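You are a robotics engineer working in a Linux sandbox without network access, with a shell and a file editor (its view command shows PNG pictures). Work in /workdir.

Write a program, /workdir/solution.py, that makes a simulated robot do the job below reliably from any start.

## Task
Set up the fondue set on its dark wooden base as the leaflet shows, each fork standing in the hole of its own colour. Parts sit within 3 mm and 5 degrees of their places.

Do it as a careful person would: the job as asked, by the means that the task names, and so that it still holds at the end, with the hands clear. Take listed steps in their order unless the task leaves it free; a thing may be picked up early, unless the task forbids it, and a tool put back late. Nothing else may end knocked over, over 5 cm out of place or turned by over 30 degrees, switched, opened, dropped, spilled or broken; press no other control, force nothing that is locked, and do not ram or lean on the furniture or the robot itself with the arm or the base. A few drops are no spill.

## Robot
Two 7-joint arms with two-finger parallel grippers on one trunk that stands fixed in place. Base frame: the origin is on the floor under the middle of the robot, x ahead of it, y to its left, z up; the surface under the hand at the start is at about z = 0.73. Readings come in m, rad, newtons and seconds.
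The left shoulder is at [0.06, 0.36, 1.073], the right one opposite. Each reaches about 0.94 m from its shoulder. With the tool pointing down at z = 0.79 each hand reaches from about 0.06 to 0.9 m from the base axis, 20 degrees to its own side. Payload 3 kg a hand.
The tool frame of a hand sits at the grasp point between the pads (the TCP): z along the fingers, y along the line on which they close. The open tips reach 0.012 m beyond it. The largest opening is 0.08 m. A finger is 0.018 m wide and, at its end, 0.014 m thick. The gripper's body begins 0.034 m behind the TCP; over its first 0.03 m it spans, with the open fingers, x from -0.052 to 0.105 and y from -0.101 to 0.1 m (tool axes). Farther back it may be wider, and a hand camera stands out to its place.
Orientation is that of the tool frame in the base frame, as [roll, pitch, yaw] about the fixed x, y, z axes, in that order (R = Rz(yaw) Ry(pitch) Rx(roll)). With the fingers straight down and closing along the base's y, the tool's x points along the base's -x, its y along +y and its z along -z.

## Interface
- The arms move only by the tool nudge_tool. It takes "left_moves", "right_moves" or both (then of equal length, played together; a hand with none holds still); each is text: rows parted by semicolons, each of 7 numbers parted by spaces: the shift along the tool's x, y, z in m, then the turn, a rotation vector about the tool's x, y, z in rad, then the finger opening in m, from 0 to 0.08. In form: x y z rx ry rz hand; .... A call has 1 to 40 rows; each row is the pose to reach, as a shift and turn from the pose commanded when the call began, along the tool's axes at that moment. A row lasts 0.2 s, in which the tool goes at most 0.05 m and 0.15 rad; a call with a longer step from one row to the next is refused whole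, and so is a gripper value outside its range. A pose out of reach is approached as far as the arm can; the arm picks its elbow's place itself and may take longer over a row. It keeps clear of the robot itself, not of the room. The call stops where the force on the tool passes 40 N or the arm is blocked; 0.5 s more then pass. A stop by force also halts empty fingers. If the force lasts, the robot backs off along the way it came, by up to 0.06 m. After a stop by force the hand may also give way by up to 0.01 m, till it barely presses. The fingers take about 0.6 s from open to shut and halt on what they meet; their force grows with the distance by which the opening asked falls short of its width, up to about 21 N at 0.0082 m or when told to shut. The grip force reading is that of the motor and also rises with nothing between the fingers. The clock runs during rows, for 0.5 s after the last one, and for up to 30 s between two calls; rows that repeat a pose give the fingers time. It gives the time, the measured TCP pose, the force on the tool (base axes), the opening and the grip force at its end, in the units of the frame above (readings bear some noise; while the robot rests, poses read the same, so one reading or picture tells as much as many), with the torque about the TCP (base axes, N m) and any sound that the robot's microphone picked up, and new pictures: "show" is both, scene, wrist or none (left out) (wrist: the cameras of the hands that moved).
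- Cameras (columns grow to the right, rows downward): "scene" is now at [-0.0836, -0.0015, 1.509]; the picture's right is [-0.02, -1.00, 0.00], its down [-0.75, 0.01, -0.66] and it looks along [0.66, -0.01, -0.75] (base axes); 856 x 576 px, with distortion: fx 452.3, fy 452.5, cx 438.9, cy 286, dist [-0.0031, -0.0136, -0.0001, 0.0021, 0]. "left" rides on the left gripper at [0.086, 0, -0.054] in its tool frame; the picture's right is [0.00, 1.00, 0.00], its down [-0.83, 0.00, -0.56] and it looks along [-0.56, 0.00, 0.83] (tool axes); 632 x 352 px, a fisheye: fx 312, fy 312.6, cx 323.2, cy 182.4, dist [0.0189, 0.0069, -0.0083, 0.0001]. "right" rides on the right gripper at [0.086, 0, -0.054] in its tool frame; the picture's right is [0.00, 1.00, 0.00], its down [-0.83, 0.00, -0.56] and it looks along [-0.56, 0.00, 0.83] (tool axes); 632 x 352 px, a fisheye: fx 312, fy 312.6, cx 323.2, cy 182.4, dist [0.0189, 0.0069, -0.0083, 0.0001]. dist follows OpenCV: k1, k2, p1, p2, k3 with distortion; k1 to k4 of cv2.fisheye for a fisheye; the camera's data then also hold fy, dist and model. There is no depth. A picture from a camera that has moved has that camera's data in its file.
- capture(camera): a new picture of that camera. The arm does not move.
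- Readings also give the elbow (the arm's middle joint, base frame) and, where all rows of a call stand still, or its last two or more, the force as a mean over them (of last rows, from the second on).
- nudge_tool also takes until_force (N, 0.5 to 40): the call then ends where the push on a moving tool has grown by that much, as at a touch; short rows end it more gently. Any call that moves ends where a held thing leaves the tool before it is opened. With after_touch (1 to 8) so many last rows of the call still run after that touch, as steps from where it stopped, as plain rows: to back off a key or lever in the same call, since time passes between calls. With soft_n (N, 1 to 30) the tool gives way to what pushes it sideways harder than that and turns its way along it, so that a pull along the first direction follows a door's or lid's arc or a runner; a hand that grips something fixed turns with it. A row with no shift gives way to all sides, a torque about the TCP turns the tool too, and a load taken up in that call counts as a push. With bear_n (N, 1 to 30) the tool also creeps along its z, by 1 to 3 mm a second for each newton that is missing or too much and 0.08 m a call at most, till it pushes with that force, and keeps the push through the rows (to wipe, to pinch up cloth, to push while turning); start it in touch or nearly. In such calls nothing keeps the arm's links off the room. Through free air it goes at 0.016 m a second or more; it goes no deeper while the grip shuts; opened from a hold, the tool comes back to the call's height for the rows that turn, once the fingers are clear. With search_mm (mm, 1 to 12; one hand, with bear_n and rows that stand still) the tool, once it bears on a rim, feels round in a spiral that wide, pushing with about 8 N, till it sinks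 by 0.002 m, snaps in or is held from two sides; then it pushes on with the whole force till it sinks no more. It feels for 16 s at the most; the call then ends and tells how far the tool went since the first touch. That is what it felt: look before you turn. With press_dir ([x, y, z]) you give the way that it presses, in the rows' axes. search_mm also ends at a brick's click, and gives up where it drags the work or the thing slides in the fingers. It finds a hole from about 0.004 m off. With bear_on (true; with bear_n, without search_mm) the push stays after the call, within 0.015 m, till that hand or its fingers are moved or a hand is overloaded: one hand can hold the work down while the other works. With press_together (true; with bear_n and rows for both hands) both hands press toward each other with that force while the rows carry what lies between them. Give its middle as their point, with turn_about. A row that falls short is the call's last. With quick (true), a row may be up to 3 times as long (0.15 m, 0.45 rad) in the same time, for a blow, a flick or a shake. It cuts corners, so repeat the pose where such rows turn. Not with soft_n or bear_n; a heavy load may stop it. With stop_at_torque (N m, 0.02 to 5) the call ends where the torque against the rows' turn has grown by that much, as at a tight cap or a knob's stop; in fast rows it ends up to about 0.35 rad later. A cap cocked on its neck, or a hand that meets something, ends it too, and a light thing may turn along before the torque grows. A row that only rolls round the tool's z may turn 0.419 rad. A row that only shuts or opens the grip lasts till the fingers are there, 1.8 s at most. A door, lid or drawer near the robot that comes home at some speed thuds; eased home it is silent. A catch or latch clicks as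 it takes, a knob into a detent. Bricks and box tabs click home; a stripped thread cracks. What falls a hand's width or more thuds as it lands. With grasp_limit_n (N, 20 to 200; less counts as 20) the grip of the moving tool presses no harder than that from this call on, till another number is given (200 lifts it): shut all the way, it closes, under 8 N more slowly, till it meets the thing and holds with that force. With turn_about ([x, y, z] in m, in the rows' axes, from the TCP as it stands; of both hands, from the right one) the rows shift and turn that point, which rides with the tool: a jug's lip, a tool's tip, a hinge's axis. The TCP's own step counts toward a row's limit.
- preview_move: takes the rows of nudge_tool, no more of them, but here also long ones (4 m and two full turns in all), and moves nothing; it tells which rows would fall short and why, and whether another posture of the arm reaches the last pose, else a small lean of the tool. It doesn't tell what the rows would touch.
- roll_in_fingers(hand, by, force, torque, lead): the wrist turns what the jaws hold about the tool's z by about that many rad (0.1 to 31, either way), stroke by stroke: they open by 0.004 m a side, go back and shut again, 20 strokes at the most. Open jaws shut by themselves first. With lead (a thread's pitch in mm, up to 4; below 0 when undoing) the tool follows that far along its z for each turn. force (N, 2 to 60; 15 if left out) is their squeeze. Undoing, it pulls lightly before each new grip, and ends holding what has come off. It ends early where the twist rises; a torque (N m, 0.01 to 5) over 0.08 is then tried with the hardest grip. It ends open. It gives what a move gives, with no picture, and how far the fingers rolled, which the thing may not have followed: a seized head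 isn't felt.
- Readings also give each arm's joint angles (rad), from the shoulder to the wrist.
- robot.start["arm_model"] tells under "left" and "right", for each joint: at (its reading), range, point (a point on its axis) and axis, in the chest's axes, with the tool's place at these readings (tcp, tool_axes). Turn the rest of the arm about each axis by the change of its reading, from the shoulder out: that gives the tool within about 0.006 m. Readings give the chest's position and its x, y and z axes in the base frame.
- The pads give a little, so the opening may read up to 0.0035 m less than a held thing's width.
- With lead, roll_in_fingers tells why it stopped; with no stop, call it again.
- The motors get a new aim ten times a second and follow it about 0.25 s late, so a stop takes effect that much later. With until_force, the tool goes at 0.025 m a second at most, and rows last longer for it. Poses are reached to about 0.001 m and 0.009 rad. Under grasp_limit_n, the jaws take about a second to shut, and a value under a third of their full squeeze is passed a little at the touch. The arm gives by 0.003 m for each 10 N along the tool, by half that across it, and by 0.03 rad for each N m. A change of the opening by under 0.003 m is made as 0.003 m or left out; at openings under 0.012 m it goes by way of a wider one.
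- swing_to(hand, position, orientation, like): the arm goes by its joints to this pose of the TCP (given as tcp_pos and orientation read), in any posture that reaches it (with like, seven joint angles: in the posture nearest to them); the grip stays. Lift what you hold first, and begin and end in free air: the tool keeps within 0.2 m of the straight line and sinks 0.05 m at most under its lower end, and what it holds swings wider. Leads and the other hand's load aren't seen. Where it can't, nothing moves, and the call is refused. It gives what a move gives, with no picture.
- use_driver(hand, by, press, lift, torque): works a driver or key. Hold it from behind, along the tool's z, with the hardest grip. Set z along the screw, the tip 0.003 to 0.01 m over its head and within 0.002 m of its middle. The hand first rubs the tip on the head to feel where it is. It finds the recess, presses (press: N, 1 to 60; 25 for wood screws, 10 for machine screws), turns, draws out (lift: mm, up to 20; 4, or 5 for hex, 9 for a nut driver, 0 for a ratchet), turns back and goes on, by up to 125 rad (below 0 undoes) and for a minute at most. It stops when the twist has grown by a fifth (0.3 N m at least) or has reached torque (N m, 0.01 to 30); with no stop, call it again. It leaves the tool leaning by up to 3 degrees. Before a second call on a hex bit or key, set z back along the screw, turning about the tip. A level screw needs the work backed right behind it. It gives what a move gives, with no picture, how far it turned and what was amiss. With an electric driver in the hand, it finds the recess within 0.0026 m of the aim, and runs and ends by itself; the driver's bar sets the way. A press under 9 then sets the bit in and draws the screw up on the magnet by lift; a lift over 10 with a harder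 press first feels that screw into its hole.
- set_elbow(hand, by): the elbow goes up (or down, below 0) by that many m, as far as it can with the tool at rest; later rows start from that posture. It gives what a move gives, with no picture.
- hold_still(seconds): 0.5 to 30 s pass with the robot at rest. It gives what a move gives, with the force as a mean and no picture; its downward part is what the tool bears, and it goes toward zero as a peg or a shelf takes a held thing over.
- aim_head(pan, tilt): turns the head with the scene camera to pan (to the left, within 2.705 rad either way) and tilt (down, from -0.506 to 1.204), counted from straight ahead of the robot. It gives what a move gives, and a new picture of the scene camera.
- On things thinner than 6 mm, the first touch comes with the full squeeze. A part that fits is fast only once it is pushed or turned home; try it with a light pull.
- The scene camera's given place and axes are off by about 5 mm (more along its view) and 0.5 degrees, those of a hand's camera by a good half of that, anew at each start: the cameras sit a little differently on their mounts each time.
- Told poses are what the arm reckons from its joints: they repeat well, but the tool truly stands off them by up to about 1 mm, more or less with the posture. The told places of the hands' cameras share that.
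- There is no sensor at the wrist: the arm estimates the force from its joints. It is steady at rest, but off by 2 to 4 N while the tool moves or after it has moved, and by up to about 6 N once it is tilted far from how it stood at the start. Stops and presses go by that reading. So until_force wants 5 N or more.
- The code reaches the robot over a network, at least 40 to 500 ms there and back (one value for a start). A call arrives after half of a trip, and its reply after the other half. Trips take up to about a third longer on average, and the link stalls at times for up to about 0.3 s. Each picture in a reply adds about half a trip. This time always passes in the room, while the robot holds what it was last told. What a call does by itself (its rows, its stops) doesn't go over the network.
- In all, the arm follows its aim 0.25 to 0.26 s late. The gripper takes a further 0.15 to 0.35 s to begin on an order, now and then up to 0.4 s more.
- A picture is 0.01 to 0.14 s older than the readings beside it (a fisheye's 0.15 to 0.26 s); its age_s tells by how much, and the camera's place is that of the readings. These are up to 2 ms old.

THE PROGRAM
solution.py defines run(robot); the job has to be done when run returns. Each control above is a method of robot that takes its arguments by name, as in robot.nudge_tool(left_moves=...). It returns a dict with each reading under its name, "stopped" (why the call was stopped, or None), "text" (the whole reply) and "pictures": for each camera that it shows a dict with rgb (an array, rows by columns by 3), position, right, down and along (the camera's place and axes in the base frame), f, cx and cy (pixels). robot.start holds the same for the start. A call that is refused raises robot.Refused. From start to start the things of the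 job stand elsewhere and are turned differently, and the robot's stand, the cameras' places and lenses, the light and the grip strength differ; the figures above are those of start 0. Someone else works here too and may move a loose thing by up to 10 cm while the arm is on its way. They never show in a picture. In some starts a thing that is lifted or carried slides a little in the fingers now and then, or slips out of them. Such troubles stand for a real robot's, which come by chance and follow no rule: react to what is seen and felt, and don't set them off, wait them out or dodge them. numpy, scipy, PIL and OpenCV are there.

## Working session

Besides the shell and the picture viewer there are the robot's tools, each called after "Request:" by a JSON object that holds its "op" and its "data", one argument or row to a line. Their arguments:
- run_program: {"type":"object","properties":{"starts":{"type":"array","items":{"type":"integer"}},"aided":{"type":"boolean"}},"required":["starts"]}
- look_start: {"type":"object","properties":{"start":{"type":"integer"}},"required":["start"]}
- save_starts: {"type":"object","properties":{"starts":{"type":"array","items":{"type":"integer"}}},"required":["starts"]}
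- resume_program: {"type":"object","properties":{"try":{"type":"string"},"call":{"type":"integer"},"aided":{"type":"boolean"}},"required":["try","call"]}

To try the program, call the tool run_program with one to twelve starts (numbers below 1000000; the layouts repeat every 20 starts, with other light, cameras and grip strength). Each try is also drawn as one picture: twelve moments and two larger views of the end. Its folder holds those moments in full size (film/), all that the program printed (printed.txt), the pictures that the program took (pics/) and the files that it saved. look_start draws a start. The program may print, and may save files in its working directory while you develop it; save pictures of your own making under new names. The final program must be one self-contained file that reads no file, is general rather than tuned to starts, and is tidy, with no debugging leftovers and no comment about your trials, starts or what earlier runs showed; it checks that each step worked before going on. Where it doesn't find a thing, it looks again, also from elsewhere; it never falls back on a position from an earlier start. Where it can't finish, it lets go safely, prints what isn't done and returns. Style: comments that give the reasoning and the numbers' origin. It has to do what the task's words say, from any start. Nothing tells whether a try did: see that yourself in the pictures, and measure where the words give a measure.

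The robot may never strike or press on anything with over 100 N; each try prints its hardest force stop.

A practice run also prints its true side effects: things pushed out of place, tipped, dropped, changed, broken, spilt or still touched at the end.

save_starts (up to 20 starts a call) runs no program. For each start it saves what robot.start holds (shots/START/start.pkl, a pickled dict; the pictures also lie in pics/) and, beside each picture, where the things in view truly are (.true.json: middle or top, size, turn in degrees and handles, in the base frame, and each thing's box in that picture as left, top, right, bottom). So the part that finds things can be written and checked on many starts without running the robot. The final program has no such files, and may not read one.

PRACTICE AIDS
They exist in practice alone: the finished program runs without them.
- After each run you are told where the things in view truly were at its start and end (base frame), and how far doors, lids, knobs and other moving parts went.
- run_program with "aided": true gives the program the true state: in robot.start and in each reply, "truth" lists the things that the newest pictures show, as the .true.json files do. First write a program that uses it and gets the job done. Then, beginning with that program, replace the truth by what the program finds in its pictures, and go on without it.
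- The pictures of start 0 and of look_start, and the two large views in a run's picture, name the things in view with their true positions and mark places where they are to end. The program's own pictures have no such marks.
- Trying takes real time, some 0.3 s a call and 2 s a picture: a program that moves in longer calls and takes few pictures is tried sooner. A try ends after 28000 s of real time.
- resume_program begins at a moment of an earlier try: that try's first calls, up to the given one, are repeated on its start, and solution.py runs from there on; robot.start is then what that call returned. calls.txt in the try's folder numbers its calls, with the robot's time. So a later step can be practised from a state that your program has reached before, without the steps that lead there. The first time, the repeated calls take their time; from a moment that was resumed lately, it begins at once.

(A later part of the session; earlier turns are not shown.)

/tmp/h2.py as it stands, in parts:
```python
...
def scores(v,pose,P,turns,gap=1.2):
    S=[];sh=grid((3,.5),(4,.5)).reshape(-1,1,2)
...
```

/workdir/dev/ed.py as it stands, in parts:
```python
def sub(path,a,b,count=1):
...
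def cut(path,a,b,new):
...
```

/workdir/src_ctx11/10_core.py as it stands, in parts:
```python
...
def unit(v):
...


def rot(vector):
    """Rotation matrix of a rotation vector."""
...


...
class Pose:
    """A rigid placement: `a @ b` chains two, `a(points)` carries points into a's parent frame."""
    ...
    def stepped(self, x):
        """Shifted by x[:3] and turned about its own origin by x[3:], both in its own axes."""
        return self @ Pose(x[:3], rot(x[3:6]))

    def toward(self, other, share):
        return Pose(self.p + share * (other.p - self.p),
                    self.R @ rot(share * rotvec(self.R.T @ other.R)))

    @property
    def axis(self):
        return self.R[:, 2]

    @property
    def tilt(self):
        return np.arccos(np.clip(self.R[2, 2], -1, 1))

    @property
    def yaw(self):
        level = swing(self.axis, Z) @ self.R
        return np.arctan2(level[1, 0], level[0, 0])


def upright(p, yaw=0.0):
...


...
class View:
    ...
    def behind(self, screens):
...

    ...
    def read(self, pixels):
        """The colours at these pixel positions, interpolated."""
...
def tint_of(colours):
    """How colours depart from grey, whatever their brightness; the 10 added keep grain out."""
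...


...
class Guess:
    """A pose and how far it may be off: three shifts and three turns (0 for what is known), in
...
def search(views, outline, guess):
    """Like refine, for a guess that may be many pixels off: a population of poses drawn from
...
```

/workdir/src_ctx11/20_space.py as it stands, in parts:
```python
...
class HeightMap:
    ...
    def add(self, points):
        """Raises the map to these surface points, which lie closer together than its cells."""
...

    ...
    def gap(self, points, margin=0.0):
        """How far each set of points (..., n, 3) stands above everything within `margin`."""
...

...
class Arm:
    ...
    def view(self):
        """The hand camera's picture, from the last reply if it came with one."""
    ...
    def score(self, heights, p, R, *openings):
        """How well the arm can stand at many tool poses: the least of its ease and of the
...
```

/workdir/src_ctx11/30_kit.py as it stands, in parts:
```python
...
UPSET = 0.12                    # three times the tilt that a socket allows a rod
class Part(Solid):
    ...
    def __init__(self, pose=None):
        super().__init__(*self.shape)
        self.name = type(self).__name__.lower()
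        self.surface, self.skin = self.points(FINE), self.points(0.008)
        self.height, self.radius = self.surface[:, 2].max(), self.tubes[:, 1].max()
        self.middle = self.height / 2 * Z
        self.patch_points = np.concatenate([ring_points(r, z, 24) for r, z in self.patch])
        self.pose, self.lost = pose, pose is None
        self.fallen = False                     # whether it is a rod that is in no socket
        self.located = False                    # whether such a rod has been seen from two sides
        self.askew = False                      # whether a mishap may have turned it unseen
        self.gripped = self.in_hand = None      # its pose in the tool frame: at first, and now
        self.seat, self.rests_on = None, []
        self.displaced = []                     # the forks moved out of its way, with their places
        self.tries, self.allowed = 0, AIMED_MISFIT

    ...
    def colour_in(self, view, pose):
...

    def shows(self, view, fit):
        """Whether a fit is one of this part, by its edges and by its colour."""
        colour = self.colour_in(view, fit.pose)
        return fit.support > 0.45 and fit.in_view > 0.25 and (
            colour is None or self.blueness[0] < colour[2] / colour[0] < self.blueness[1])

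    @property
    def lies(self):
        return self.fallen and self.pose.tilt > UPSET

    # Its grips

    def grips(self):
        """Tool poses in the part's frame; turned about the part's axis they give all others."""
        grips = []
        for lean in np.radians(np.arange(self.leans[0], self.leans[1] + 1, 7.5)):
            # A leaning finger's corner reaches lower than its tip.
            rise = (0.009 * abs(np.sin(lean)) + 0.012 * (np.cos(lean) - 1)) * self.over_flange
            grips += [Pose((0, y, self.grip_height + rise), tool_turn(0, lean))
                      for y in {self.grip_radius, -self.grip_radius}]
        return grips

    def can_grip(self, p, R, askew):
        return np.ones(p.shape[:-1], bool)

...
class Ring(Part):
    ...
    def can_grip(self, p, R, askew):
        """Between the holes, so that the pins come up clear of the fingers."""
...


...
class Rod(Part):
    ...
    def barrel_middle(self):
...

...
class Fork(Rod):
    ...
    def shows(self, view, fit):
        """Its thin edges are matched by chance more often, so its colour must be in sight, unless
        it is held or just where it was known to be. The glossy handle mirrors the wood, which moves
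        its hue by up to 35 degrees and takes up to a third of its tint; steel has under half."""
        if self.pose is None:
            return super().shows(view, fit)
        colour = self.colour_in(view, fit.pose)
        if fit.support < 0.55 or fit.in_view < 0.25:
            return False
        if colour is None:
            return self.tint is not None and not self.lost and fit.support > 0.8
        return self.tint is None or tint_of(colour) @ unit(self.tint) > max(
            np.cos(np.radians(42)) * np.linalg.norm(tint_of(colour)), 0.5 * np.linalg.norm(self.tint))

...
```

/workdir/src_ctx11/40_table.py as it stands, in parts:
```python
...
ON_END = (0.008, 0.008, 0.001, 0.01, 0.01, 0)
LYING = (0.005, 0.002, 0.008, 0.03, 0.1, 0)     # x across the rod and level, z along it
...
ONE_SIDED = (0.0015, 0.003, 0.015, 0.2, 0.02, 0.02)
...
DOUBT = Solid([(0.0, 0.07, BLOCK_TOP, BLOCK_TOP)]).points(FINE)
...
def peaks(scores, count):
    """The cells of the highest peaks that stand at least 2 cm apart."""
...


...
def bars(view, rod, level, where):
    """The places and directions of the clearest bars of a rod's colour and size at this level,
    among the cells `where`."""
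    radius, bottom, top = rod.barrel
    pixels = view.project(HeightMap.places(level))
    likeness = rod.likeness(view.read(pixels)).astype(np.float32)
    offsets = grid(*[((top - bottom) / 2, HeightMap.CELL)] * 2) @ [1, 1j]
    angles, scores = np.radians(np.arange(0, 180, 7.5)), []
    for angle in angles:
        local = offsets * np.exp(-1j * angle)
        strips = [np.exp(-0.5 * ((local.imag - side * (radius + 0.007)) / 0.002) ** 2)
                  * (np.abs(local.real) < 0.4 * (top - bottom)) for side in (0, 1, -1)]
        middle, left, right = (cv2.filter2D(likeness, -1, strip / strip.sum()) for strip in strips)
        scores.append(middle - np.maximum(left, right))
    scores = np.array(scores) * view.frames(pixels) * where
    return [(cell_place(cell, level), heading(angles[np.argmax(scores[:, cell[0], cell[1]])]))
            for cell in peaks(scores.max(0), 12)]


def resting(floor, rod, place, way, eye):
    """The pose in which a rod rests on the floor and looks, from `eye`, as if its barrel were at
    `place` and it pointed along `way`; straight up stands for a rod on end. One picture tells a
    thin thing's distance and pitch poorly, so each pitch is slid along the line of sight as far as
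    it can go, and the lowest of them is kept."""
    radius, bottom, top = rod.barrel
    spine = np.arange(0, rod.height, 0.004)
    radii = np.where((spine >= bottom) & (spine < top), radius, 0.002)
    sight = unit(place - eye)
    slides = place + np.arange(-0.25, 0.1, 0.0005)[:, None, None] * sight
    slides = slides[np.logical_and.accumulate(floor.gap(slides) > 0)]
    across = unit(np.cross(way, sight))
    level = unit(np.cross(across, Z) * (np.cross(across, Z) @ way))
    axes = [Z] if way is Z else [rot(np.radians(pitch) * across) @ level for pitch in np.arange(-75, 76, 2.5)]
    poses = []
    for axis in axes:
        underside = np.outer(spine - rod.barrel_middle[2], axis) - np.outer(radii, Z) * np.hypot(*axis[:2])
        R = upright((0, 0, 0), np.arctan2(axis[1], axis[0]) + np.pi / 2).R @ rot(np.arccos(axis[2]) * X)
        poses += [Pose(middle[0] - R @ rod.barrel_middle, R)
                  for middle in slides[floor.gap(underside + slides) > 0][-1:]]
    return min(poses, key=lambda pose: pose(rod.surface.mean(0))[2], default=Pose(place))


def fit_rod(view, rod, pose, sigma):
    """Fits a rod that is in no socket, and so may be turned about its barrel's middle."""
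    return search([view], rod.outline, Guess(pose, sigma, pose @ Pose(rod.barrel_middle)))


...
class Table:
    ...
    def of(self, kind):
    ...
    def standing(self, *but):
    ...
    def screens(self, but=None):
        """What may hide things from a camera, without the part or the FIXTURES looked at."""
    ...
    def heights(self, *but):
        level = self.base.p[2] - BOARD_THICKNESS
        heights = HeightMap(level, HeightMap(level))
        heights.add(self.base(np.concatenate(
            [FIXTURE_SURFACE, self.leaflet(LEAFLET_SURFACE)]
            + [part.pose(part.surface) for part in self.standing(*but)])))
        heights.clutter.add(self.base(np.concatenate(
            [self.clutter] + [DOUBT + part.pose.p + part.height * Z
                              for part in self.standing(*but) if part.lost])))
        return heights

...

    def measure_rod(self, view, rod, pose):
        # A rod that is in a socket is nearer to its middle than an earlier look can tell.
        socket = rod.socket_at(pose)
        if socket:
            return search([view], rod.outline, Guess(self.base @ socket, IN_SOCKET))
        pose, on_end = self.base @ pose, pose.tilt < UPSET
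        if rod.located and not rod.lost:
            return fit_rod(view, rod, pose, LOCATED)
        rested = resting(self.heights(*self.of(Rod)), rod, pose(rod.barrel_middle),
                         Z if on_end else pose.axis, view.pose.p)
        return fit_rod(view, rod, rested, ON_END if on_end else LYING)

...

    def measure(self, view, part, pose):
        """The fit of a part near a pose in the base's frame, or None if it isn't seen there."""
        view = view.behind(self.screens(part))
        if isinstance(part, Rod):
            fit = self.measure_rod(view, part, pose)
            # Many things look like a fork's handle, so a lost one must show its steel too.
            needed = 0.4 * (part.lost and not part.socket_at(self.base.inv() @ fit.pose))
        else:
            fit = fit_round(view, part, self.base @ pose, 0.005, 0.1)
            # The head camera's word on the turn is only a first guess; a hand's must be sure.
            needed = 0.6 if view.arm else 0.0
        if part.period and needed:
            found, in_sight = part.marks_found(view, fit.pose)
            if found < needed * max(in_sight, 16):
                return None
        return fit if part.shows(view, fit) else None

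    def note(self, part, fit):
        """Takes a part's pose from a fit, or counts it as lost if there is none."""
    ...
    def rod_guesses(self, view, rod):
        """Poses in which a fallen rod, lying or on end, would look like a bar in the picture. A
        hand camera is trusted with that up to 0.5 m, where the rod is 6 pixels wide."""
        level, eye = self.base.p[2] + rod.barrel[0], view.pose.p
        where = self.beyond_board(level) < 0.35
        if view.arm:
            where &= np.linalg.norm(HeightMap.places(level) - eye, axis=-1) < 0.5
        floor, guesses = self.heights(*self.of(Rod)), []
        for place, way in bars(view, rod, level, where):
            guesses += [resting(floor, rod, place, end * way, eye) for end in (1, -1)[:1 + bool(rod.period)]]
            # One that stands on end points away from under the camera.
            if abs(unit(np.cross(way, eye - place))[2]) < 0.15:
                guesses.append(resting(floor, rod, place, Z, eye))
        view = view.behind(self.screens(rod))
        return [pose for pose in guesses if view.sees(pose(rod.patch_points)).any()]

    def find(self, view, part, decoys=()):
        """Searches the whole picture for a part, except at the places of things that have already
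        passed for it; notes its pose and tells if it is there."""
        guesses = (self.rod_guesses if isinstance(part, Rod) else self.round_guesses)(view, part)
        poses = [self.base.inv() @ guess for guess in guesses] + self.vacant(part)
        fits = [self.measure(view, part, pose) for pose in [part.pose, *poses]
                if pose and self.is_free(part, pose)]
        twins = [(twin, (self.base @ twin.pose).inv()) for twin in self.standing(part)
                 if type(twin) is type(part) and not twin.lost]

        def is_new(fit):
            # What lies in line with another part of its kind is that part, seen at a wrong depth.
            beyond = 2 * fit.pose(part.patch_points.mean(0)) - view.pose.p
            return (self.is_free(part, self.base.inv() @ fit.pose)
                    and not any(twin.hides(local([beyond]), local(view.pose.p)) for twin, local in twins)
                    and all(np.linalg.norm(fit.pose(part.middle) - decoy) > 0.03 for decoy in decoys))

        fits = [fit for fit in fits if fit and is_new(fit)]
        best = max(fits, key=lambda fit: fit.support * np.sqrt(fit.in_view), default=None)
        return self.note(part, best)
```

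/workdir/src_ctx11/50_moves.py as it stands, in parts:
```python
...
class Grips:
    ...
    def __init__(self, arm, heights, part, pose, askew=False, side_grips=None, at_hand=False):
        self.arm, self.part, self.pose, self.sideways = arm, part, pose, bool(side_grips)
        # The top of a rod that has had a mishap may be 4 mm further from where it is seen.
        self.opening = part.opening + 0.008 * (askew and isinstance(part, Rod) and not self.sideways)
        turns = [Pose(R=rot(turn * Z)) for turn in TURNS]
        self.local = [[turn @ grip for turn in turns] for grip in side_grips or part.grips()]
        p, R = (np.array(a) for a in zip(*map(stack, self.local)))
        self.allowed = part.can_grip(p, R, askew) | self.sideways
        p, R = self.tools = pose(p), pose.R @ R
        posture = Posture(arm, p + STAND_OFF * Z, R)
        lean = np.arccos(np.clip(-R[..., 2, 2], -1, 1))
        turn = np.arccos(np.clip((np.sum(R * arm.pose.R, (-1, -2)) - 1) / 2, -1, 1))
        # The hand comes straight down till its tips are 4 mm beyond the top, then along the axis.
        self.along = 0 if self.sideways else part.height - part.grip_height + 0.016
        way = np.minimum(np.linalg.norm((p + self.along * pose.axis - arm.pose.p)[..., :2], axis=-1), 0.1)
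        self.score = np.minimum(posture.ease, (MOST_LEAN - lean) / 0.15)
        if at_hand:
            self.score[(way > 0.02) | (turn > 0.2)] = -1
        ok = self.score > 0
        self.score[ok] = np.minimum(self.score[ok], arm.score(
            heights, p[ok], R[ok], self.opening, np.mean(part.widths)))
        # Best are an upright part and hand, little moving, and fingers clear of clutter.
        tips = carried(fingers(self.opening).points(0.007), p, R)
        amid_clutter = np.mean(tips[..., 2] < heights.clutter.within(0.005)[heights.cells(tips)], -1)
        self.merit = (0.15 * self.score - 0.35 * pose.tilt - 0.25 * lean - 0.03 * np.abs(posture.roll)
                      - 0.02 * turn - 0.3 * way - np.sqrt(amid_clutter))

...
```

```bash
cd /workdir && sed -n 1,60p src/10_core.py; grep -n "^def \|^class \|    def " src/10_core.py | sed -n 1,200p; sed -n '/^class Guess/,$p' src/10_core.py; cat dev/ed.py dev/st.py dev/lib.py
```

```text
import copy
import itertools
from contextlib import suppress
from functools import partial

import cv2
import numpy as np
from scipy.ndimage import maximum_filter1d, uniform_filter1d
from scipy.optimize import linear_sum_assignment
from scipy.sparse import csr_matrix
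from scipy.sparse.csgraph import dijkstra
from scipy.spatial import KDTree
from scipy.spatial.transform import Rotation

X, Y, Z = np.eye(3)


# ---------------------------------------------------------------------------------------------
# Poses
# ---------------------------------------------------------------------------------------------

def unit(v):
    v = np.asarray(v, float)
    return v / (np.linalg.norm(v, axis=-1, keepdims=True) + 1e-12)


def rot(vector):
    """Rotation matrix of a rotation vector."""
    return cv2.Rodrigues(np.asarray(vector, float))[0]


def rotvec(matrix):
    return Rotation.from_matrix(matrix).as_rotvec()


def wrap(angle, period=2 * np.pi):
    return (angle + period / 2) % period - period / 2


def heading(angle):
    return np.array([np.cos(angle), np.sin(angle), 0.0])


def swing(a, b):
    """The smallest rotation that takes direction a to direction b."""
    axis = np.cross(a, b)
    return rot(unit(axis) * np.arctan2(np.linalg.norm(axis), np.dot(a, b)))


class Pose:
    """A rigid placement: `a @ b` chains two, `a(points)` carries points into a's parent frame."""

    def __init__(self, p=(0, 0, 0), R=None):
        self.p = np.array(p, float)
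        self.R = np.eye(3) if R is None else np.array(R, float)

    def __matmul__(self, other):
        return Pose(self.p + self.R @ other.p, self.R @ other.R)

    def __call__(self, points):
22:def unit(v):
27:def rot(vector):
32:def rotvec(matrix):
36:def wrap(angle, period=2 * np.pi):
40:def heading(angle):
44:def swing(a, b):
50:class Pose:
53:    def __init__(self, p=(0, 0, 0), R=None):
57:    def __matmul__(self, other):
60:    def __call__(self, points):
63:    def inv(self):
66:    def shifted(self, by):
69:    def stepped(self, x):
73:    def toward(self, other, share):
78:    def axis(self):
82:    def tilt(self):
86:    def yaw(self):
91:def upright(p, yaw=0.0):
95:def spun(pose, angle):
100:def carried(points, p, R):
106:def grid(*spans):
112:def ring_points(radius, z, count, at=(0, 0)):
118:class Solid:
122:    def __init__(self, tubes=(), boxes=()):
126:    def points(self, gap):
128:        def ticks(a, b):
141:    def hides(self, points, eye, skin=0.0005):
161:class View:
165:    def __init__(self, picture):
178:    def behind(self, screens):
183:    def project(self, points):
202:    def read(self, pixels):
211:    def frames(self, pixels):
219:    def sees(self, points):
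226:    def colours(self, points):
231:def tint_of(colours):
244:class Edges:
249:    def __init__(self, points, tangents, outward, contrast=ANY):
255:    def join(pieces):
259:    def only(self, keep):
262:    def placed(self, pose):
267:def circle(radius, z, contrast=ANY, count=48, at=(0, 0)):
272:def line(a, b, outward, contrast=ANY, count=12):
277:def flanks(radius, z0, z1, eye, contrast=ANY, count=12):
290:def rim(radius, z, wall, face, eye, contrast=ANY, crease=None, count=48):
305:def fillet(radius, z, face, rounding, eye, contrast=ANY, count=48):
318:def box_outline(low, high, eye, contrast=ANY, gap=0.004, rounding=0.0):
335:def edges_in_sight(view, outline, pose):
350:def edge_rise(inner, outer, contrast):
363:def score_edges(view, pixels, normals, contrast, gap):
371:def match_edges(view, pixels, normals, contrast, reach):
388:class Fit:
392:    def __init__(self, pose, support, in_view, oddness):
397:class Guess:
401:    def __init__(self, pose, sigma, frame=None):
407:    def at(self, x):
410:    def oddness(self, x):
414:def refine(views, outline, guess, x=None, reaches=(4, 2.5, 2, 1.5)):
431:        def misses(x):
449:def rate(view, outline, pose):
454:def search(views, outline, guess):
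class Guess:
    """A pose and how far it may be off: three shifts and three turns (0 for what is known), in
    the axes and about the origin of `frame`, which is the pose itself if left out."""

    def __init__(self, pose, sigma, frame=None):
        self.frame = frame or pose
        self.relative = self.frame.inv() @ pose
        self.sigma = np.asarray(sigma, float)
        self.free = np.flatnonzero(self.sigma)

    def at(self, x):
        return self.frame.stepped(x) @ self.relative

    def oddness(self, x):
        return np.sum((x[..., self.free] / self.sigma[self.free]) ** 2, -1)


def refine(views, outline, guess, x=None, reaches=(4, 2.5, 2, 1.5)):
    """Moves a model from guess.at(x) until its edges lie on those of the pictures.

    outline(eye) gives the model's edges in its own frame for a camera at `eye` in that frame.
    """
    x = np.zeros(6) if x is None else x.copy()
    free, sigma = guess.free, guess.sigma[guess.free]
    for reach in reaches:
        pose, matches, weights, shares = guess.at(x), [], [], []
        for view in views:
            edges, normals, share = edges_in_sight(view, outline, pose)
            found, weight = match_edges(view, view.project(pose(edges.points)), normals,
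                                        edges.contrast, reach)
            matches.append((view, edges.points, found, normals))
            weights.append(weight)
            shares.append(share)

        def misses(x):
            pose = guess.at(x)
            return np.concatenate([np.sum((view.project(pose(points)) - found) * normals, 1)
                                   for view, points, found, normals in matches])

        weight, miss = np.concatenate(weights), misses(x)
        slopes = np.column_stack([(misses(x + 1e-5 * np.eye(6)[i]) - miss) / 1e-5 for i in free])
        step = np.zeros(len(free))
        for scale in (reach / 2, reach / 3, reach / 4, reach / 4):
            # Neighbouring points share their errors, so each counts as good to one pixel only.
            w = weight / (1 + ((miss + slopes @ step) / scale) ** 2) ** 2
            step = -np.linalg.solve(slopes.T @ (w[:, None] * slopes) + np.diag(sigma ** -2.0),
                                    slopes.T @ (w * miss) + x[free] / sigma ** 2)
        x[free] += step
    support = np.sum(weight * (np.abs(misses(x)) < 1.0)) / max(len(weight), 1)
    return Fit(guess.at(x), support, max(shares), guess.oddness(x))


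def rate(view, outline, pose):
    """The fit of a model at just this pose."""
    return refine([view], outline, Guess(pose, np.full(6, 1e-6)), reaches=(1.5,))


def search(views, outline, guess):
    """Like refine, for a guess that may be many pixels off: a population of poses drawn from
    it is bred toward the pictures' edges, and its best is refined beside the guess itself."""
    random, count, kept = np.random.default_rng(0), 500, 40
    best = np.zeros((1, 6))
    for round_, gap in enumerate((4, 4, 3, 3, 2, 2, 1.5, 1.5)):
        if round_:
            a, b, c = best[random.integers(len(best), size=(3, count))]
            x = a + random.random((count, 1)) * (b - c) * 0.7
            x += random.normal(size=x.shape) * guess.sigma * 0.15 * 0.7 ** round_
        else:
            x = random.normal(size=(3 * count, 6)) * guess.sigma
        x = np.concatenate([best, x])
        turns, scores = Rotation.from_rotvec(x[:, 3:]).as_matrix(), -0.003 * guess.oddness(x)
        for view in views:
            edges, normals, _ = edges_in_sight(view, outline, guess.at(best[0] * (round_ > 3)))
            some = slice(None, None, len(normals) // 100 + 1)
            points = guess.frame(carried(guess.relative(edges.points[some]), x[:, :3], turns))
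            scores += score_edges(view, view.project(points), normals[some], edges.contrast[some], gap)
        best = x[np.argsort(-scores)[:kept]]
    fits = [refine(views, outline, guess, x) for x in (None, best[0])]
    return max(fits, key=lambda fit: fit.merit)
def sub(path,a,b,count=1):
    s=open(path).read(); assert a in s,(path,a[:60]); open(path,'w').write(s.replace(a,b,count))
def cut(path,a,b,new):
    s=open(path).read(); i=s.index(a); j=s.index(b,i) if b else len(s); open(path,'w').write(s[:i]+new+s[j:])
C,S,K,T,M,J=['/workdir/src/%s.py'%n for n in ('10_core','20_space','30_kit','40_table','50_moves','60_job')]
exec(open('/workdir/dev/lib.py').read())
def _zp(p): return None if p is None else Pose(*p)
def job_at(run,n,call=None,C=None):
    """Job restored from state_n, arms read from `call`."""
    C=C or calls_of(run); s=Job(FakeRobot(C[0][2]))
    d=pickle.load(open(f'/workdir/runs/{run}/state_%03d.pkl'%n,'rb')); T=s.table=Table(_zp(d['base']),Pose()); T.leaflet=_zp(d['leaflet']); T.clutter=d['clutter']; s.head_error=_zp(d['head'])
    k=call or n
    while 'left_tcp_pos' not in C[k][2]: k-=1
    for a,(m,o) in zip(s.arms,d['arms']): a.mount_error=_zp(m); a.opening=o; a.take_readings(C[k][2])
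    T.parts=[globals()[q['kind']](_zp(q['pose'])) for q in d['parts']]
    for p,q in zip(T.parts,d['parts']): p.seat=_zp(q['seat']); p.tint=q['tint']; p.allowed=q['allowed']; p.lost=q['lost']; p.fallen=q['fallen']; p.askew=q.get('askew',False); p.rests_on=[T.parts[i] for i in q['rests']]
    s.steps=[T.parts[i] for i in d['steps']]
    return s,C
def draw_map(T,H,paths=(),out='/tmp/a.png',rods=()):
    h=H.heights[120:400,180:620]; im=cv2.applyColorMap(np.clip((h-.72)/.3*255,0,255).astype(np.uint8),cv2.COLORMAP_VIRIDIS); im=cv2.resize(im,None,fx=2,fy=2,interpolation=cv2.INTER_NEAREST)
    px=lambda p:np.int32(np.column_stack([(p[:,1]+1)/.0025-180,p[:,0]/.0025-120])*2)
    for p,c in zip(paths,[(0,0,255),(255,255,255),(0,255,255),(255,0,255),(0,128,255),(255,255,0)]*9): cv2.polylines(im,[px(np.array(p))],False,c,1,cv2.LINE_AA)
    for p in rods: cv2.polylines(im,[px(np.array(p))],False,(0,0,255),2,cv2.LINE_AA); cv2.circle(im,tuple(map(int,px(np.array(p))[0])),4,(255,255,255),-1)
    im=im[::-1,::-1]
    if out: cv2.imwrite(out,im)
    return im
import pickle,sys,glob,json,time
from PIL import Image,ImageDraw
for f in sorted(glob.glob('/workdir/src/*.py')): exec(compile(open(f).read(),f,'exec'))
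CUP,CROWN,LEG,RING,POT,COLLAR,FORK=Cup(),Crown(),Leg(),Ring(),Pot(),Collar(),Fork()
np.set_printoptions(suppress=True,linewidth=200)
def mm(v,n=1): return np.round(np.asarray(v)*1e3,n)
def matched(v,outline,pose,reach=2):
    e,n,_=edges_in_sight(v,outline,pose); P=v.project(pose(e.points)); f,w=match_edges(v,P,n,e.contrast,reach); return e,P,n,f,w
def overlay(v,items,size=600,pad=12,box=None):
    M=[matched(v,o,p) for o,p in items]; U=np.concatenate([m[1] for m in M]) if M else []
    if box is None:
        lo,hi=(U.min(0)-pad,U.max(0)+pad) if len(U) else (np.zeros(2),np.array(v.rgb.shape[1::-1])); c=(lo+hi)/2; h=(hi-lo).max()/2; box=[int(c[0]-h),int(c[1]-h),int(c[0]-h)+int(2*h),int(c[1]-h)+int(2*h)]
    k=size/(box[2]-box[0]); im=Image.fromarray(v.rgb.astype(np.uint8)).crop(box).resize((size,int(k*(box[3]-box[1]))),Image.BICUBIC); D=ImageDraw.Draw(im)
    r=1.3 if k>1.5 else .6
    for e,P,n,f,w in M:
        for u,o in zip(P,(w>0.3)&(np.abs(np.sum((f-P)*n,1))<1)): x,y=(u+.5-box[:2])*k; D.ellipse((x-r,y-r,x+r,y+r),fill=(0,255,0) if o else (255,0,255))
    return im.rotate(180) if v.fisheye else im
def sheet(ims,cols,out='/tmp/a.png',tags=None):
    w=max(i.width for i in ims);h=max(i.height for i in ims); W=Image.new('RGB',(w*cols,h*-(-len(ims)//cols)))
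    for k,i in enumerate(ims):
        if tags: ImageDraw.Draw(i).text((3,3),str(tags[k]),fill=(255,255,0))
        W.paste(i,((k%cols)*w,(k//cols)*h))
    W.save(out)
class FakeRobot:
    def __init__(s,start): s.start=start; s.Refused=KeyError
def start_of(n): return pickle.load(open(f'/workdir/shots/{n}/start.pkl','rb'))
def truth_of(n):
    T=[]
    for c in ['scene','left','right']:
        for t in json.load(open(f'/workdir/shots/{n}/pics/000_{c}.true.json'))['things']:
            if not any(u['name']==t['name'] and u['centre']==t['centre'] for u in T): T.append(t)
    return T
NAMES={'burner cup':CUP,'burner crown':CROWN,'stand leg':LEG,'pot ring':RING,'cheese pot':POT,'splash collar':COLLAR,'fondue fork':FORK}
def piece_fit(obs,kind,fixed=()):
    """obs: (view,pose). Joint fit of a radial and axial offset per outline piece, poses free."""
    rows=[];n=len(kind.edges(Z)); J=[];r=[];W=[];cnt=np.zeros(n)
    for oi,(v,pose) in enumerate(obs):
        eye=pose.inv()(v.pose.p)
        for pi,pc in enumerate(kind.edges(eye)):
            pc=pc.only(~kind.hides(pc.points,eye)); e,P,nn,f,w=matched(v,lambda _:pc,pose,3)
            if not len(P): continue
            d=np.sum((f-P)*nn,1); j=np.zeros((len(P),2*n+6*len(obs))); s=lambda q:np.sum((v.project(q)-P)*nn,1)/1e-5
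            j[:,2*pi]=s(pose(e.points+1e-5*unit(e.outward*[1,1,0]))); j[:,2*pi+1]=s(pose(e.points+1e-5*Z))
            for a in range(6): j[:,2*n+6*oi+a]=s(pose.stepped(1e-5*np.eye(6)[a])(e.points))
            J.append(j);r.append(d);W.append(w);cnt[pi]+=len(d); rows+= [pi]*len(d)
    J=np.concatenate(J);r=np.concatenate(r);W=np.concatenate(W);rows=np.array(rows); x=np.zeros(J.shape[1])
    sg=np.r_[np.full(2*n,.002),np.tile([.003,.003,.003,.05,.05,.05],len(obs))]; sg[list(fixed)]=1e-6
    for sc in (2,1.5,1,.7,.5,.5):
        w=W/(1+((r-J@x)/sc)**2)**2; x=np.linalg.solve(J.T@(w[:,None]*J)+np.diag(sg**-2.),J.T@(w*r))
    for pi in range(n): m=rows==pi; print('   piece',pi,'out %+.2f z %+.2f'%tuple(x[2*pi:2*pi+2]*1e3),'n',m.sum(),'sup %.2f'%np.mean(W[m]*(np.abs(r-J@x)[m]<1)),'mad %.2f'%np.median(np.abs(r-J@x)[m]))
def true_base(n):
    T=truth_of(n%20)+truth_of(n%20+20); b=[t for t in T if t['name']=='pot ring'][0]
    return upright([*b['centre'][:2],0.739],np.radians(b['yaw']))@Pose([0.33,0.018,0])
def true_things(n):
    T=[]
    for t in truth_of(n%20)+truth_of(n%20+20):
        if not any(u['name']==t['name'] and np.linalg.norm(np.subtract(u['centre'],t['centre']))<.01 for u in T): T.append(t)
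    return T
def calls_of(run):
    out=[]
    for n in sorted(glob.glob(f'/workdir/runs/{run}/calls_*.pkl')):
        f=open(n,'rb')
        while True:
            try: out.append(pickle.load(f))
            except EOFError: break
    for c in out:
        for p in c[2]['pictures'].values(): p['rgb']=cv2.imdecode(np.frombuffer(p['rgb'],np.uint8),-1)
    return out
def fits_of(run):
    out=[];f=open(glob.glob(f'/workdir/runs/{run}/fits.pkl')[0],'rb')
    while True:
        try: out.append(pickle.load(f))
        except EOFError: return out
def pose_of(r,s): return Pose(r[s+'_tcp_pos'],Rotation.from_euler('xyz',r[s+'_orientation']).as_matrix())
def view_of(C,f):
    r=C[f['call']][2]; cam=Pose(*f['cam']); pic=min((p for k,p in r['pictures'].items()),key=lambda p:np.linalg.norm(p['position']-cam.p)); v=View(pic); v.pose=cam
    v.screens=[(Pose(p,R),Solid(t,b)) for p,R,t,b in f['screens']]; return v
KINDS={k.name:k for k in NAMES.values()}
def part_of(f):
    k=type(KINDS[f['name']])()
    if f.get('tint') is not None: k.tint=f['tint']
    k.askew=f.get('askew',False); k.pose=None if f.get('held') else Pose(); k.gripped=Pose(R=f.get('gR'))
    return k
def outline_of(f): return base_marks if f['name']=='base' else part_of(f).outline
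def guess_of(f): return Guess(Pose(*f['guess']),f['sigma'],Pose(*f['frame']))
```

```bash
cd /workdir && cat > /tmp/e1.py <<'EOF'
exec(open('/workdir/dev/ed.py').read())
# 1. colour check
cut(K,'''        """Its thin edges are matched by chance more often''','''    def can_grip(self, p, R, askew):
        """Across both''','''        """Its thin edges are matched by chance more often, so its colour must be in sight, unless
        it is held or fits well where it is expected. The glossy handle mirrors the wood, which moves
        its hue by up to 35 degrees and takes up to a third of its tint; steel has under half."""
        if self.pose is None or fit.support > 0.72 and (fit.pose.tilt < UPSET or not self.lost):
            return super().shows(view, fit)
        colour = self.colour_in(view, fit.pose)
        if fit.support < 0.55 or fit.in_view < 0.25 or colour is None:
            return False
        return self.tint is None or tint_of(colour) @ unit(self.tint) > max(
            np.cos(np.radians(42)) * np.linalg.norm(tint_of(colour)), 0.5 * np.linalg.norm(self.tint))

''')
# 3. resting poses
cut(T,'def resting(floor','def fit_rod(','''def resting(floor, rod, place, way, eye):
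    """The poses, lowest first, in which a rod rests on the floor and looks, from `eye`, as if its
    barrel were at `place` and it pointed along `way`; straight up stands for a rod on end. One
    picture tells a thin thing's distance and pitch poorly, so each pitch is slid along the line of
    sight as far as it can go. It rests where the end that stops it changes."""
    radius, bottom, top = rod.barrel
    spine = np.arange(0, rod.height, 0.004)
    radii = np.where((spine >= bottom) & (spine < top), radius, 0.002)
    sight, centre = unit(place - eye), rod.surface.mean(0)
    slides = place + np.arange(-0.25, 0.1, 0.0005)[:, None, None] * sight
    slides = slides[np.logical_and.accumulate(floor.gap(slides) > 0)]
    across = unit(np.cross(way, sight))
    level = unit(np.cross(across, Z) * (np.cross(across, Z) @ way))
    axes = [Z] if way is Z else [rot(np.radians(pitch) * across) @ level for pitch in np.arange(-75, 76, 2.5)]
    poses, ends = [], []
    for axis in axes:
        underside = np.outer(spine - rod.barrel_middle[2], axis) - np.outer(radii, Z) * np.hypot(*axis[:2])
        R = upright((0, 0, 0), np.arctan2(axis[1], axis[0]) + np.pi / 2).R @ rot(np.arccos(axis[2]) * X)
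        for middle in slides[floor.gap(underside + slides) > 0][-1:]:
            poses.append(Pose(middle[0] - R @ rod.barrel_middle, R))
            ends.append(spine[np.argmin(floor.gap((underside + middle + 0.0005 * sight)[:, None]))] > centre[2])
    heights = np.array([pose(centre)[2] for pose in poses])
    picks = {i + int(heights[i + 1] < heights[i]) for i in np.flatnonzero(np.diff(ends))}
    return [poses[i] for rank, i in enumerate(np.argsort(heights)) if i in picks or rank == 0][:3]


''')
cut(T,'''        rested = resting(self.heights''','''    def measure(self, view''','''        rested = max(self.rests(view, rod, pose, Z if on_end else pose.axis),
                     key=lambda rest: rest.axis @ pose.axis, default=pose)
        return fit_rod(view, rod, rested, ON_END if on_end else LYING)

    def locate(self, rod, first, second):
        """Fits a fallen rod to the view in which it was last measured and to one more at once."""
        views, pose = [view.behind(self.screens(rod)) for view in (first, second)], self.base @ rod.pose
        sight = unit(pose(rod.barrel_middle) - first.pose.p)
        across = unit(np.cross(pose.axis, sight))
        R = np.column_stack([across, np.cross(sight, across), sight])
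        fit = max((search(views, rod.outline, Guess(rest, ONE_SIDED, Pose(rest(rod.barrel_middle), R)))
                   for rest in [pose, *self.rests(first, rod, pose, pose.axis)]), key=lambda fit: fit.merit)
        rod.located = self.note(rod, fit if any(rod.shows(view, fit) for view in views) else None)

''')
sub(T,'''    def measure_rod(self, view, rod, pose):''','''    def rests(self, view, rod, pose, way):
        return resting(self.heights(*self.of(Rod)), rod, pose(rod.barrel_middle), way, view.pose.p)

    def measure_rod(self, view, rod, pose):''')
cut(T,'''            guesses += [resting(floor, rod, place, end''','''        view = view.behind(self.screens(rod))
        return [pose for''','''            # A leg's ends are alike, and it can stand on one; it then points away from under the camera.
            on_end = abs(unit(np.cross(way, eye - place))[2]) < 0.15
            for way in [way, -way] if rod.period else [way, Z][:1 + on_end]:
                guesses += resting(floor, rod, place, way, eye)
''')
sub(T,'''            for cell in peaks(scores.max(0), 12)]''','''            for cell in peaks(scores.max(0) - scores.max() / 4, 12)]''')
# 2. doubt at the last known place
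sub(T,'''        heights.clutter.add(self.base(np.concatenate(
            [self.clutter] + [DOUBT + part.pose.p + part.height * Z
                              for part in self.standing(*but) if part.lost])))''','''        heights.clutter.add(self.base(np.concatenate(
            [self.clutter] + [DOUBT + pose.p + part.height * Z
                              for part in self.standing(*but) for pose in part.haunts])))''')
sub(K,'''    # Its grips

    def grips(self):''','''    @property
    def haunts(self):
        """Where it may be, for all that is known, while it has not been seen well."""
        return [self.pose] * self.lost + self.missed_at * (self.lost or self.lies and not self.located)

    # Its grips

    def grips(self):''')
sub(K,'''        self.askew = False                      # whether a mishap''','''        self.missed_at = []                     # where it was last upright, before a search for it
        self.askew = False                      # whether a mishap''')
sub(T,'''        guesses = (self.rod_guesses if''','''        if part.pose and not part.fallen:
            part.missed_at = [part.pose]
        guesses = (self.rod_guesses if''')
# 4. side grips feel for the floor
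sub(M,'''            heights, p[ok], R[ok], self.opening, np.mean(part.widths)))''','''            heights, p[ok] + 0.002 * self.sideways * Z, R[ok], self.opening, np.mean(part.widths)))''')
sub(M,'''        ok = self.score > 0
        self.score[ok] = np.minimum(self.score[ok], arm.score(''','''        # A side grip feels for the surface under it, so it needs less room there.
        ok = self.score > 0
        self.score[ok] = np.minimum(self.score[ok], arm.score(''')
EOF
python /tmp/e1.py && cat dev/t_two.py | head -40; cat dev/t_topple.py; grep -n "fit\[\(3[4-9]\|4[0-9]\|5[0-9]\|6[0-9]\|70\)\]" runs/021_start105/log.txt | cut -c1-170
```

```text
exec(open('/workdir/dev/lib.py').read())
for run,pairs in (('019_start115',[(303,304),(305,306),(307,304),(406,407),(407,409),(415,416),(424,425),(355,358),(459,460),(461,462)]),('019_start116',[(247,252),(281,282),(283,279),(291,279)])):
    C=calls_of(run); F=fits_of(run)
    for a,b in pairs:
        fa,fb=F[a],F[b]; va,vb=view_of(C,fa),view_of(C,fb); rod=part_of(fa); rod.askew=True; rod.pose=Pose(*fa['pose']); rod.lost=False
        T=Table(Pose(),Pose((9,9,9))); T.screens=lambda r:[]; p0=rod.pose; t0=time.time(); T.locate(rod,va,vb); p=rod.pose
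        t=min([t for t in C[fa['call']][2]['truth']+C[fb['call']][2]['truth'] if t['name']=='fondue fork'],key=lambda t:np.linalg.norm(p0(rod.middle)-t['centre']))
        n=[unit(np.cross(p.axis,p(rod.barrel_middle)-v.pose.p)) for v in (va,vb)]
        print(run[-3:],a,b,'dihedral %.0f'%np.degrees(np.arccos(abs(n[0]@n[1]))),'before',mm(p0(rod.middle)-t['centre']),'%.1f'%np.degrees(p0.tilt),'after',mm(p(rod.middle)-t['centre']),'%.1f'%np.degrees(p.tilt),'true',t['tilt'],rod.located,['%.2f'%rate(v,rod.outline,p).support for v in (va,vb)],'%.1fs'%(time.time()-t0))
import sys; args=sys.argv[1:]; __name__='x'
exec(open('/workdir/dev/t_plan.py').read()); exec(open('/workdir/dev/st.py').read().split('\n',1)[1])
def lying_pose(foot,way,tilt):
    R=upright((0,0,0),np.arctan2(way[1],way[0])+np.pi/2).R@rot(tilt*X); return Pose(foot,R)
def sample(rng,n=None):
    """a job whose next fork has toppled from a point of its route"""
    n=int(rng.integers(20)) if n is None else n; job=job_of(n); T=job.table; k=8+int(rng.choice(6,p=[.25,.25,.23,.09,.09,.09]))
    for p in job.steps[:k]: p.pose=p.seat
    f=job.steps[k]; pl=job.plan(f); arm=pl.arm; old=arm.pose; ih=pl.tool.inv()@pl.source; f.pose=None; arm.pose=pl.tool.shifted(.065*Z); arm.width=.008
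    P=np.array([(r@ih).p for r in plan_route(arm,T.heights(),pl.target.shifted(.065*Z)@ih.inv(),ih(f.skin))]); arm.pose=old; arm.width=.08
    floor=T.heights(*T.of((Fork,Ring,Pot,Collar,Leg,Cup,Crown)))
    solid=KDTree(np.concatenate([(T.base@p.pose)(p.surface) for p in T.standing(f)]+[(T.base@T.leaflet)(LEAFLET_SURFACE)]))
    big=KDTree(np.concatenate([(T.base@p.pose)(p.surface) for p in T.of((Pot,Collar))]+[(T.base@T.leaflet)(LEAFLET_SURFACE)]))
    while True:
        foot=P[rng.integers(len(P))]+rng.normal(size=3)*.02; foot[2]=floor.heights[floor.cells(foot[None])][0]+.004; way=heading(rng.random()*6.283)
        hit=next((t for t in np.radians(np.arange(0,85,1.5)) if big.query(lying_pose(foot,way,t)(f.skin),distance_upper_bound=.002)[0].min()<1),None)
        if hit is not None:
            radial=unit((T.base.p-foot)*(1,1,0)); near_pot=np.linalg.norm(T.base.inv()(lying_pose(foot,way,hit)(.194*Z))[:2])<.13
            if hit>.08 and hit<np.radians(45) and (not near_pot or radial@way>.97): pose=lying_pose(foot,way,hit-.03); break
            if rng.random()<.5: continue
        place=foot+.044*way+.001*Z; pose=resting(floor,f,place,way,place+Z*.4+.001*X)
        if solid.query(pose(f.surface))[0].min()>.001 and pose.tilt>.5: break
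    f.pose=T.base.inv()@pose; f.fallen=f.askew=f.located=True
    return n,k,job,f
if 'run' in args:
  rng=np.random.default_rng(int(args[0])); count={}; bad=[]
  for trial in range(int(args[1])):
    n,k,job,f=sample(rng); T=job.table; t0=time.time(); pl=job.plan(f)
    kind='none' if pl.score<=0 else 'hand' if pl.to_hand_over else 'lay' if pl.sideways else 'direct'
    if kind=='none':
        near=sorted((q for q in T.of(Fork) if q is not f),key=lambda q:np.linalg.norm(q.pose.p-f.pose.p))[:3]
        if job.plan(f,near).score>.3: kind='room'
    under=T.heights(f).gap((T.base@f.pose)(f.skin))<-.03
    kind+='+under'*bool(under); count[kind]=count.get(kind,0)+1
    if kind!='hand' or pl.score<.3: print(n,k,kind,'%.2f'%pl.score,mm(f.pose.p,0),mm(f.pose(f.height*Z),0),'tilt %.0f z %.0f'%(np.degrees(f.pose.tilt),1e3*(pl.source.inv()@pl.tool).p[2]),'%.0fs'%(time.time()-t0),flush=True)
    if kind!='hand': bad.append((n,k,kind,f.pose.p,f.pose.R))
  print(count); pickle.dump(bad,open('/tmp/bad%s.pkl'%args[0],'wb'))
120:      fit[34] fork sup 0.87 view 0.75 p [526.5 125.7 738.8] d [-1.1 -2.2 -0.2] tilt 0.4 yaw 89.7 marks 1.00/44 | vs truth [ 1.  -0.9 -0.2] tilt 0.0 yaw 90.0
126:      fit[35] fork sup 0.91 view 1.00 p [525.5 124.9 803.2] d [-1.2 -0.5 -0. ] tilt 0.4 yaw 89.8 held tcp [  0.   -0.1 175.8] best 0.92 [ 0.2 -0.  -0.6] marks 0.99/52
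134:      fit[36] fork sup 0.15 view 1.00 p [540.1 -23.8 739. ] d [21.  11.   0.1] tilt 0.1 yaw 90.0 loose marks 0.26/32 NOSHOW | vs truth [-34.7  12.2   9. ] tilt 28.0 y
136:      fit[37] fork sup 0.92 view 0.99 p [543.9  -7.  738.9] d [0. 0. 0.] tilt 26.5 yaw 47.9 FOUND marks 0.85/32 | vs truth [-0.1 -1.2 -1.3] tilt 28.0 yaw 84.0
140:      fit[38] base sup 0.95 view 0.42 p [ 677.8 -101.1  738.2] d [-0.8 -1.3 -0.6] tilt 0.0 yaw 89.7 
141:      fit[39] fork sup 1.00 view 0.72 p [ 726.7 -228.5  748.2] d [-0.4 -0.1  0. ] tilt 0.2 yaw 89.6 marks 1.00/38 | vs truth [-0.1 -1.1 -0.8] tilt 0.0 yaw 90.0
144:      fit[40] fork sup 0.60 view 1.00 p [537.1 -21.9 758.3] d [13.5  8.6  6.1] tilt 70.2 yaw 114.6 loose marks 0.68/32 | vs truth [ 45.1  52.  -35.8] tilt 28.0 yaw 84
146:      fit[41] fork sup 0.41 view 1.00 p [532.4 -41.  782.2] d [ -4.7 -19.2  23.9] tilt 82.2 yaw 121.3 marks 0.53/32 NOSHOW | vs truth [ 38.   47.3 -31.6] tilt 28.0 ya
154:      fit[42] fork sup 0.84 view 0.80 p [560.7  -7.5 728.5] d [-0.  0. -0.] tilt 21.0 yaw 41.4 FOUND marks 0.79/32 | vs truth [ 5.6 -0.1 -7.9] tilt 28.0 yaw 84.0
156:      fit[43] fork sup 0.30 view 0.94 p [611.4  19.8 781.1] d [ 6.3 14.   3.7] tilt 101.3 yaw -58.7 loose marks 0.00/32 NOSHOW | vs truth [-44.2   5.2 -64.9] tilt 28.
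158:      fit[44] fork sup 0.57 view 1.00 p [539.  -15.3 749.4] d [-0.  0. -0.] tilt 63.3 yaw 112.4 FOUND marks 0.62/32 | vs truth [ 44.6  52.6 -34.1] tilt 28.0 yaw 84.0
160:      fit[45] fork sup 0.48 view 0.97 p [544.3  -5.1 738.1] d [  5.3  10.2 -11.3] tilt 40.0 yaw 105.2 marks 0.46/32 NOSHOW | vs truth [ 31.6  34.  -14.6] tilt 28.0 ya
169:      fit[46] fork sup 0.81 view 0.91 p [544.2  -1.2 746.2] d [-0.  0.  0.] tilt 89.8 yaw 14.0 FOUND marks 0.89/23 | vs truth [ -7.3 -59.3 -80.5] tilt 28.0 yaw 84.0
171:      fit[47] fork sup 0.27 view 0.96 p [543.7  -6.4 745.7] d [-0.5 -5.5 -0.2] tilt 89.4 yaw 22.6 loose marks 0.44/28 NOSHOW | vs truth [  6.  -60.  -80.2] tilt 28.0 
173:      fit[48] fork sup 0.67 view 0.59 p [538.4 -17.2 750.5] d [-0.  0.  0.] tilt 65.8 yaw 109.1 FOUND marks 0.64/14 | vs truth [ 46.   50.4 -36.7] tilt 28.0 yaw 84.0
175:      fit[49] fork sup 0.54 view 0.95 p [543.7  -7.4 740.1] d [  5.3   9.8 -10.5] tilt 39.2 yaw 100.3 marks 0.59/16 NOSHOW | vs truth [ 29.8  24.9 -11.7] tilt 28.0 ya
186:      fit[50] fork sup 0.66 view 1.00 p [451.   13.6 824.2] d [ 0.  0. -0.] tilt 109.0 yaw 74.5 FOUND marks 0.90/22 | vs truth [-35.9  23.9 -34.3] tilt 28.0 yaw 84.0
189:      fit[51] fork sup 0.06 view 1.00 p [424.7  73.6 741.8] d [-0.5 -0.8 -0. ] tilt 87.7 yaw 64.4 loose marks 0.17/32 NOSHOW | vs truth [-12.9 -53.3 -90.3] tilt 0.0 y
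216:      fit[52] base sup 0.94 view 0.44 p [ 677.7 -101.1  738.2] d [-0.1 -0.   0. ] tilt 0.0 yaw 89.7 
217:      fit[53] fork sup 0.99 view 0.72 p [ 726.1 -228.7  748.3] d [-0.9 -0.3  0. ] tilt 0.5 yaw 89.6 marks 0.99/38 | vs truth [-0.2 -1.2 -0.7] tilt 0.0 yaw 90.0
225:      fit[54] fork sup 0.68 view 1.00 p [843.6 628.6 734.2] d [-0. -0. -0.] tilt 90.3 yaw 150.8 FOUND marks 0.89/16 | vs truth [ 365.8  418.3 -102.2] tilt 0.0 yaw 90.
227:      fit[55] fork sup 0.31 view 1.00 p [842.6 620.7 733.7] d [-0.7 -7.1 -0.8] tilt 89.6 yaw 156.2 loose marks 0.56/32 NOSHOW | vs truth [ 356.7  414.5 -101.5] tilt 0
231:      fit[56] fork sup 0.94 view 0.90 p [542.3  -5.7 735.8] d [-0.  0.  0.] tilt 27.9 yaw 49.1 FOUND marks 0.89/32 | vs truth [ 0.1 -1.  -5.5] tilt 28.0 yaw 84.0
234:      fit[57] fork sup 0.56 view 1.00 p [537.3 -21.5 757.6] d [15.1  7.1  6.3] tilt 70.2 yaw 113.9 loose marks 0.59/32 | vs truth [ 45.3  52.4 -36.5] tilt 28.0 yaw 84
236:      fit[58] fork sup 0.41 view 1.00 p [541.6 -10.1 744.2] d [  4.3  11.4 -13.4] tilt 54.9 yaw 108.4 marks 0.65/32 NOSHOW | vs truth [ 43.6  45.3 -27. ] tilt 28.0 ya
243:      fit[59] fork sup 0.76 view 0.89 p [544.4  -1.1 746.4] d [ 0. -0. -0.] tilt 90.4 yaw 14.0 FOUND marks 0.79/22 | vs truth [ -7.  -59.2 -81.3] tilt 28.0 yaw 84.0
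245:      fit[60] fork sup 0.28 view 0.85 p [543.6  -5.3 743.9] d [-1.8 -5.5 -0.3] tilt 89.1 yaw 25.9 loose marks 0.47/19 NOSHOW | vs truth [ 11.2 -56.4 -81.6] tilt 28.0 
247:      fit[61] fork sup 0.68 view 0.59 p [538.2 -17.4 750.5] d [ 0. -0.  0.] tilt 65.7 yaw 109.3 FOUND marks 0.50/14 | vs truth [ 45.6  50.6 -36.7] tilt 28.0 yaw 84.0
249:      fit[62] fork sup 0.56 view 1.00 p [539.5 -15.7 750. ] d [ 1.3  1.8 -0.5] tilt 45.3 yaw 102.3 marks 0.28/17 | vs truth [33.3 25.  -8.8] tilt 28.0 yaw 84.0
255:      fit[63] fork sup 0.08 view 0.86 p [539.6 -15.5 749.9] d [ 0.   0.2 -0. ] tilt 45.3 yaw 102.3 loose marks 0.33/28 NOSHOW | vs truth [33.3 25.4 -8.8] tilt 28.0 ya
259:      fit[64] fork sup 0.99 view 1.00 p [541.7  -6.3 740.8] d [ 0. -0. -0.] tilt 26.2 yaw 44.4 FOUND marks 1.00/32 | vs truth [-2.4  0.   0.8] tilt 28.0 yaw 84.0
262:      fit[65] fork sup 0.55 view 1.00 p [536.5 -22.8 760.4] d [13.9  5.7  4.9] tilt 72.4 yaw 115.0 loose marks 0.60/32 | vs truth [ 45.7  51.3 -37.2] tilt 28.0 yaw 84
264:      fit[66] fork sup 0.36 view 1.00 p [536.2 -24.9 763.8] d [-0.3 -2.1  3.4] tilt 75.2 yaw 116.0 marks 0.63/32 NOSHOW | vs truth [ 45.6  52.  -38.4] tilt 28.0 yaw 8
269:      fit[67] fork sup 0.55 view 1.00 p [767.8 655.8 734.8] d [ 0. -0. -0.] tilt 90.1 yaw 91.2 FOUND marks 0.44/20 | vs truth [ 339.8  362.9 -101.4] tilt 0.0 yaw 90.0
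271:      fit[68] fork sup 0.35 view 1.00 p [765.4 659.  735.6] d [-2.6  2.6  1.1] tilt 90.6 yaw 97.7 loose marks 0.11/32 NOSHOW | vs truth [ 336.5  376.9 -101.3] tilt 0.
315:      fit[69] base sup 0.92 view 0.45 p [ 678.  -101.   738.5] d [0.3 0.1 0.2] tilt 0.0 yaw 89.7 
316:      fit[70] fork sup 0.99 view 0.72 p [ 726.8 -228.6  748.5] d [-0.7 -0.4  0. ] tilt 0.4 yaw 89.7 marks 0.98/38 | vs truth [ 0.3 -1.2 -0.5] tilt 0.0 yaw 90.0
```

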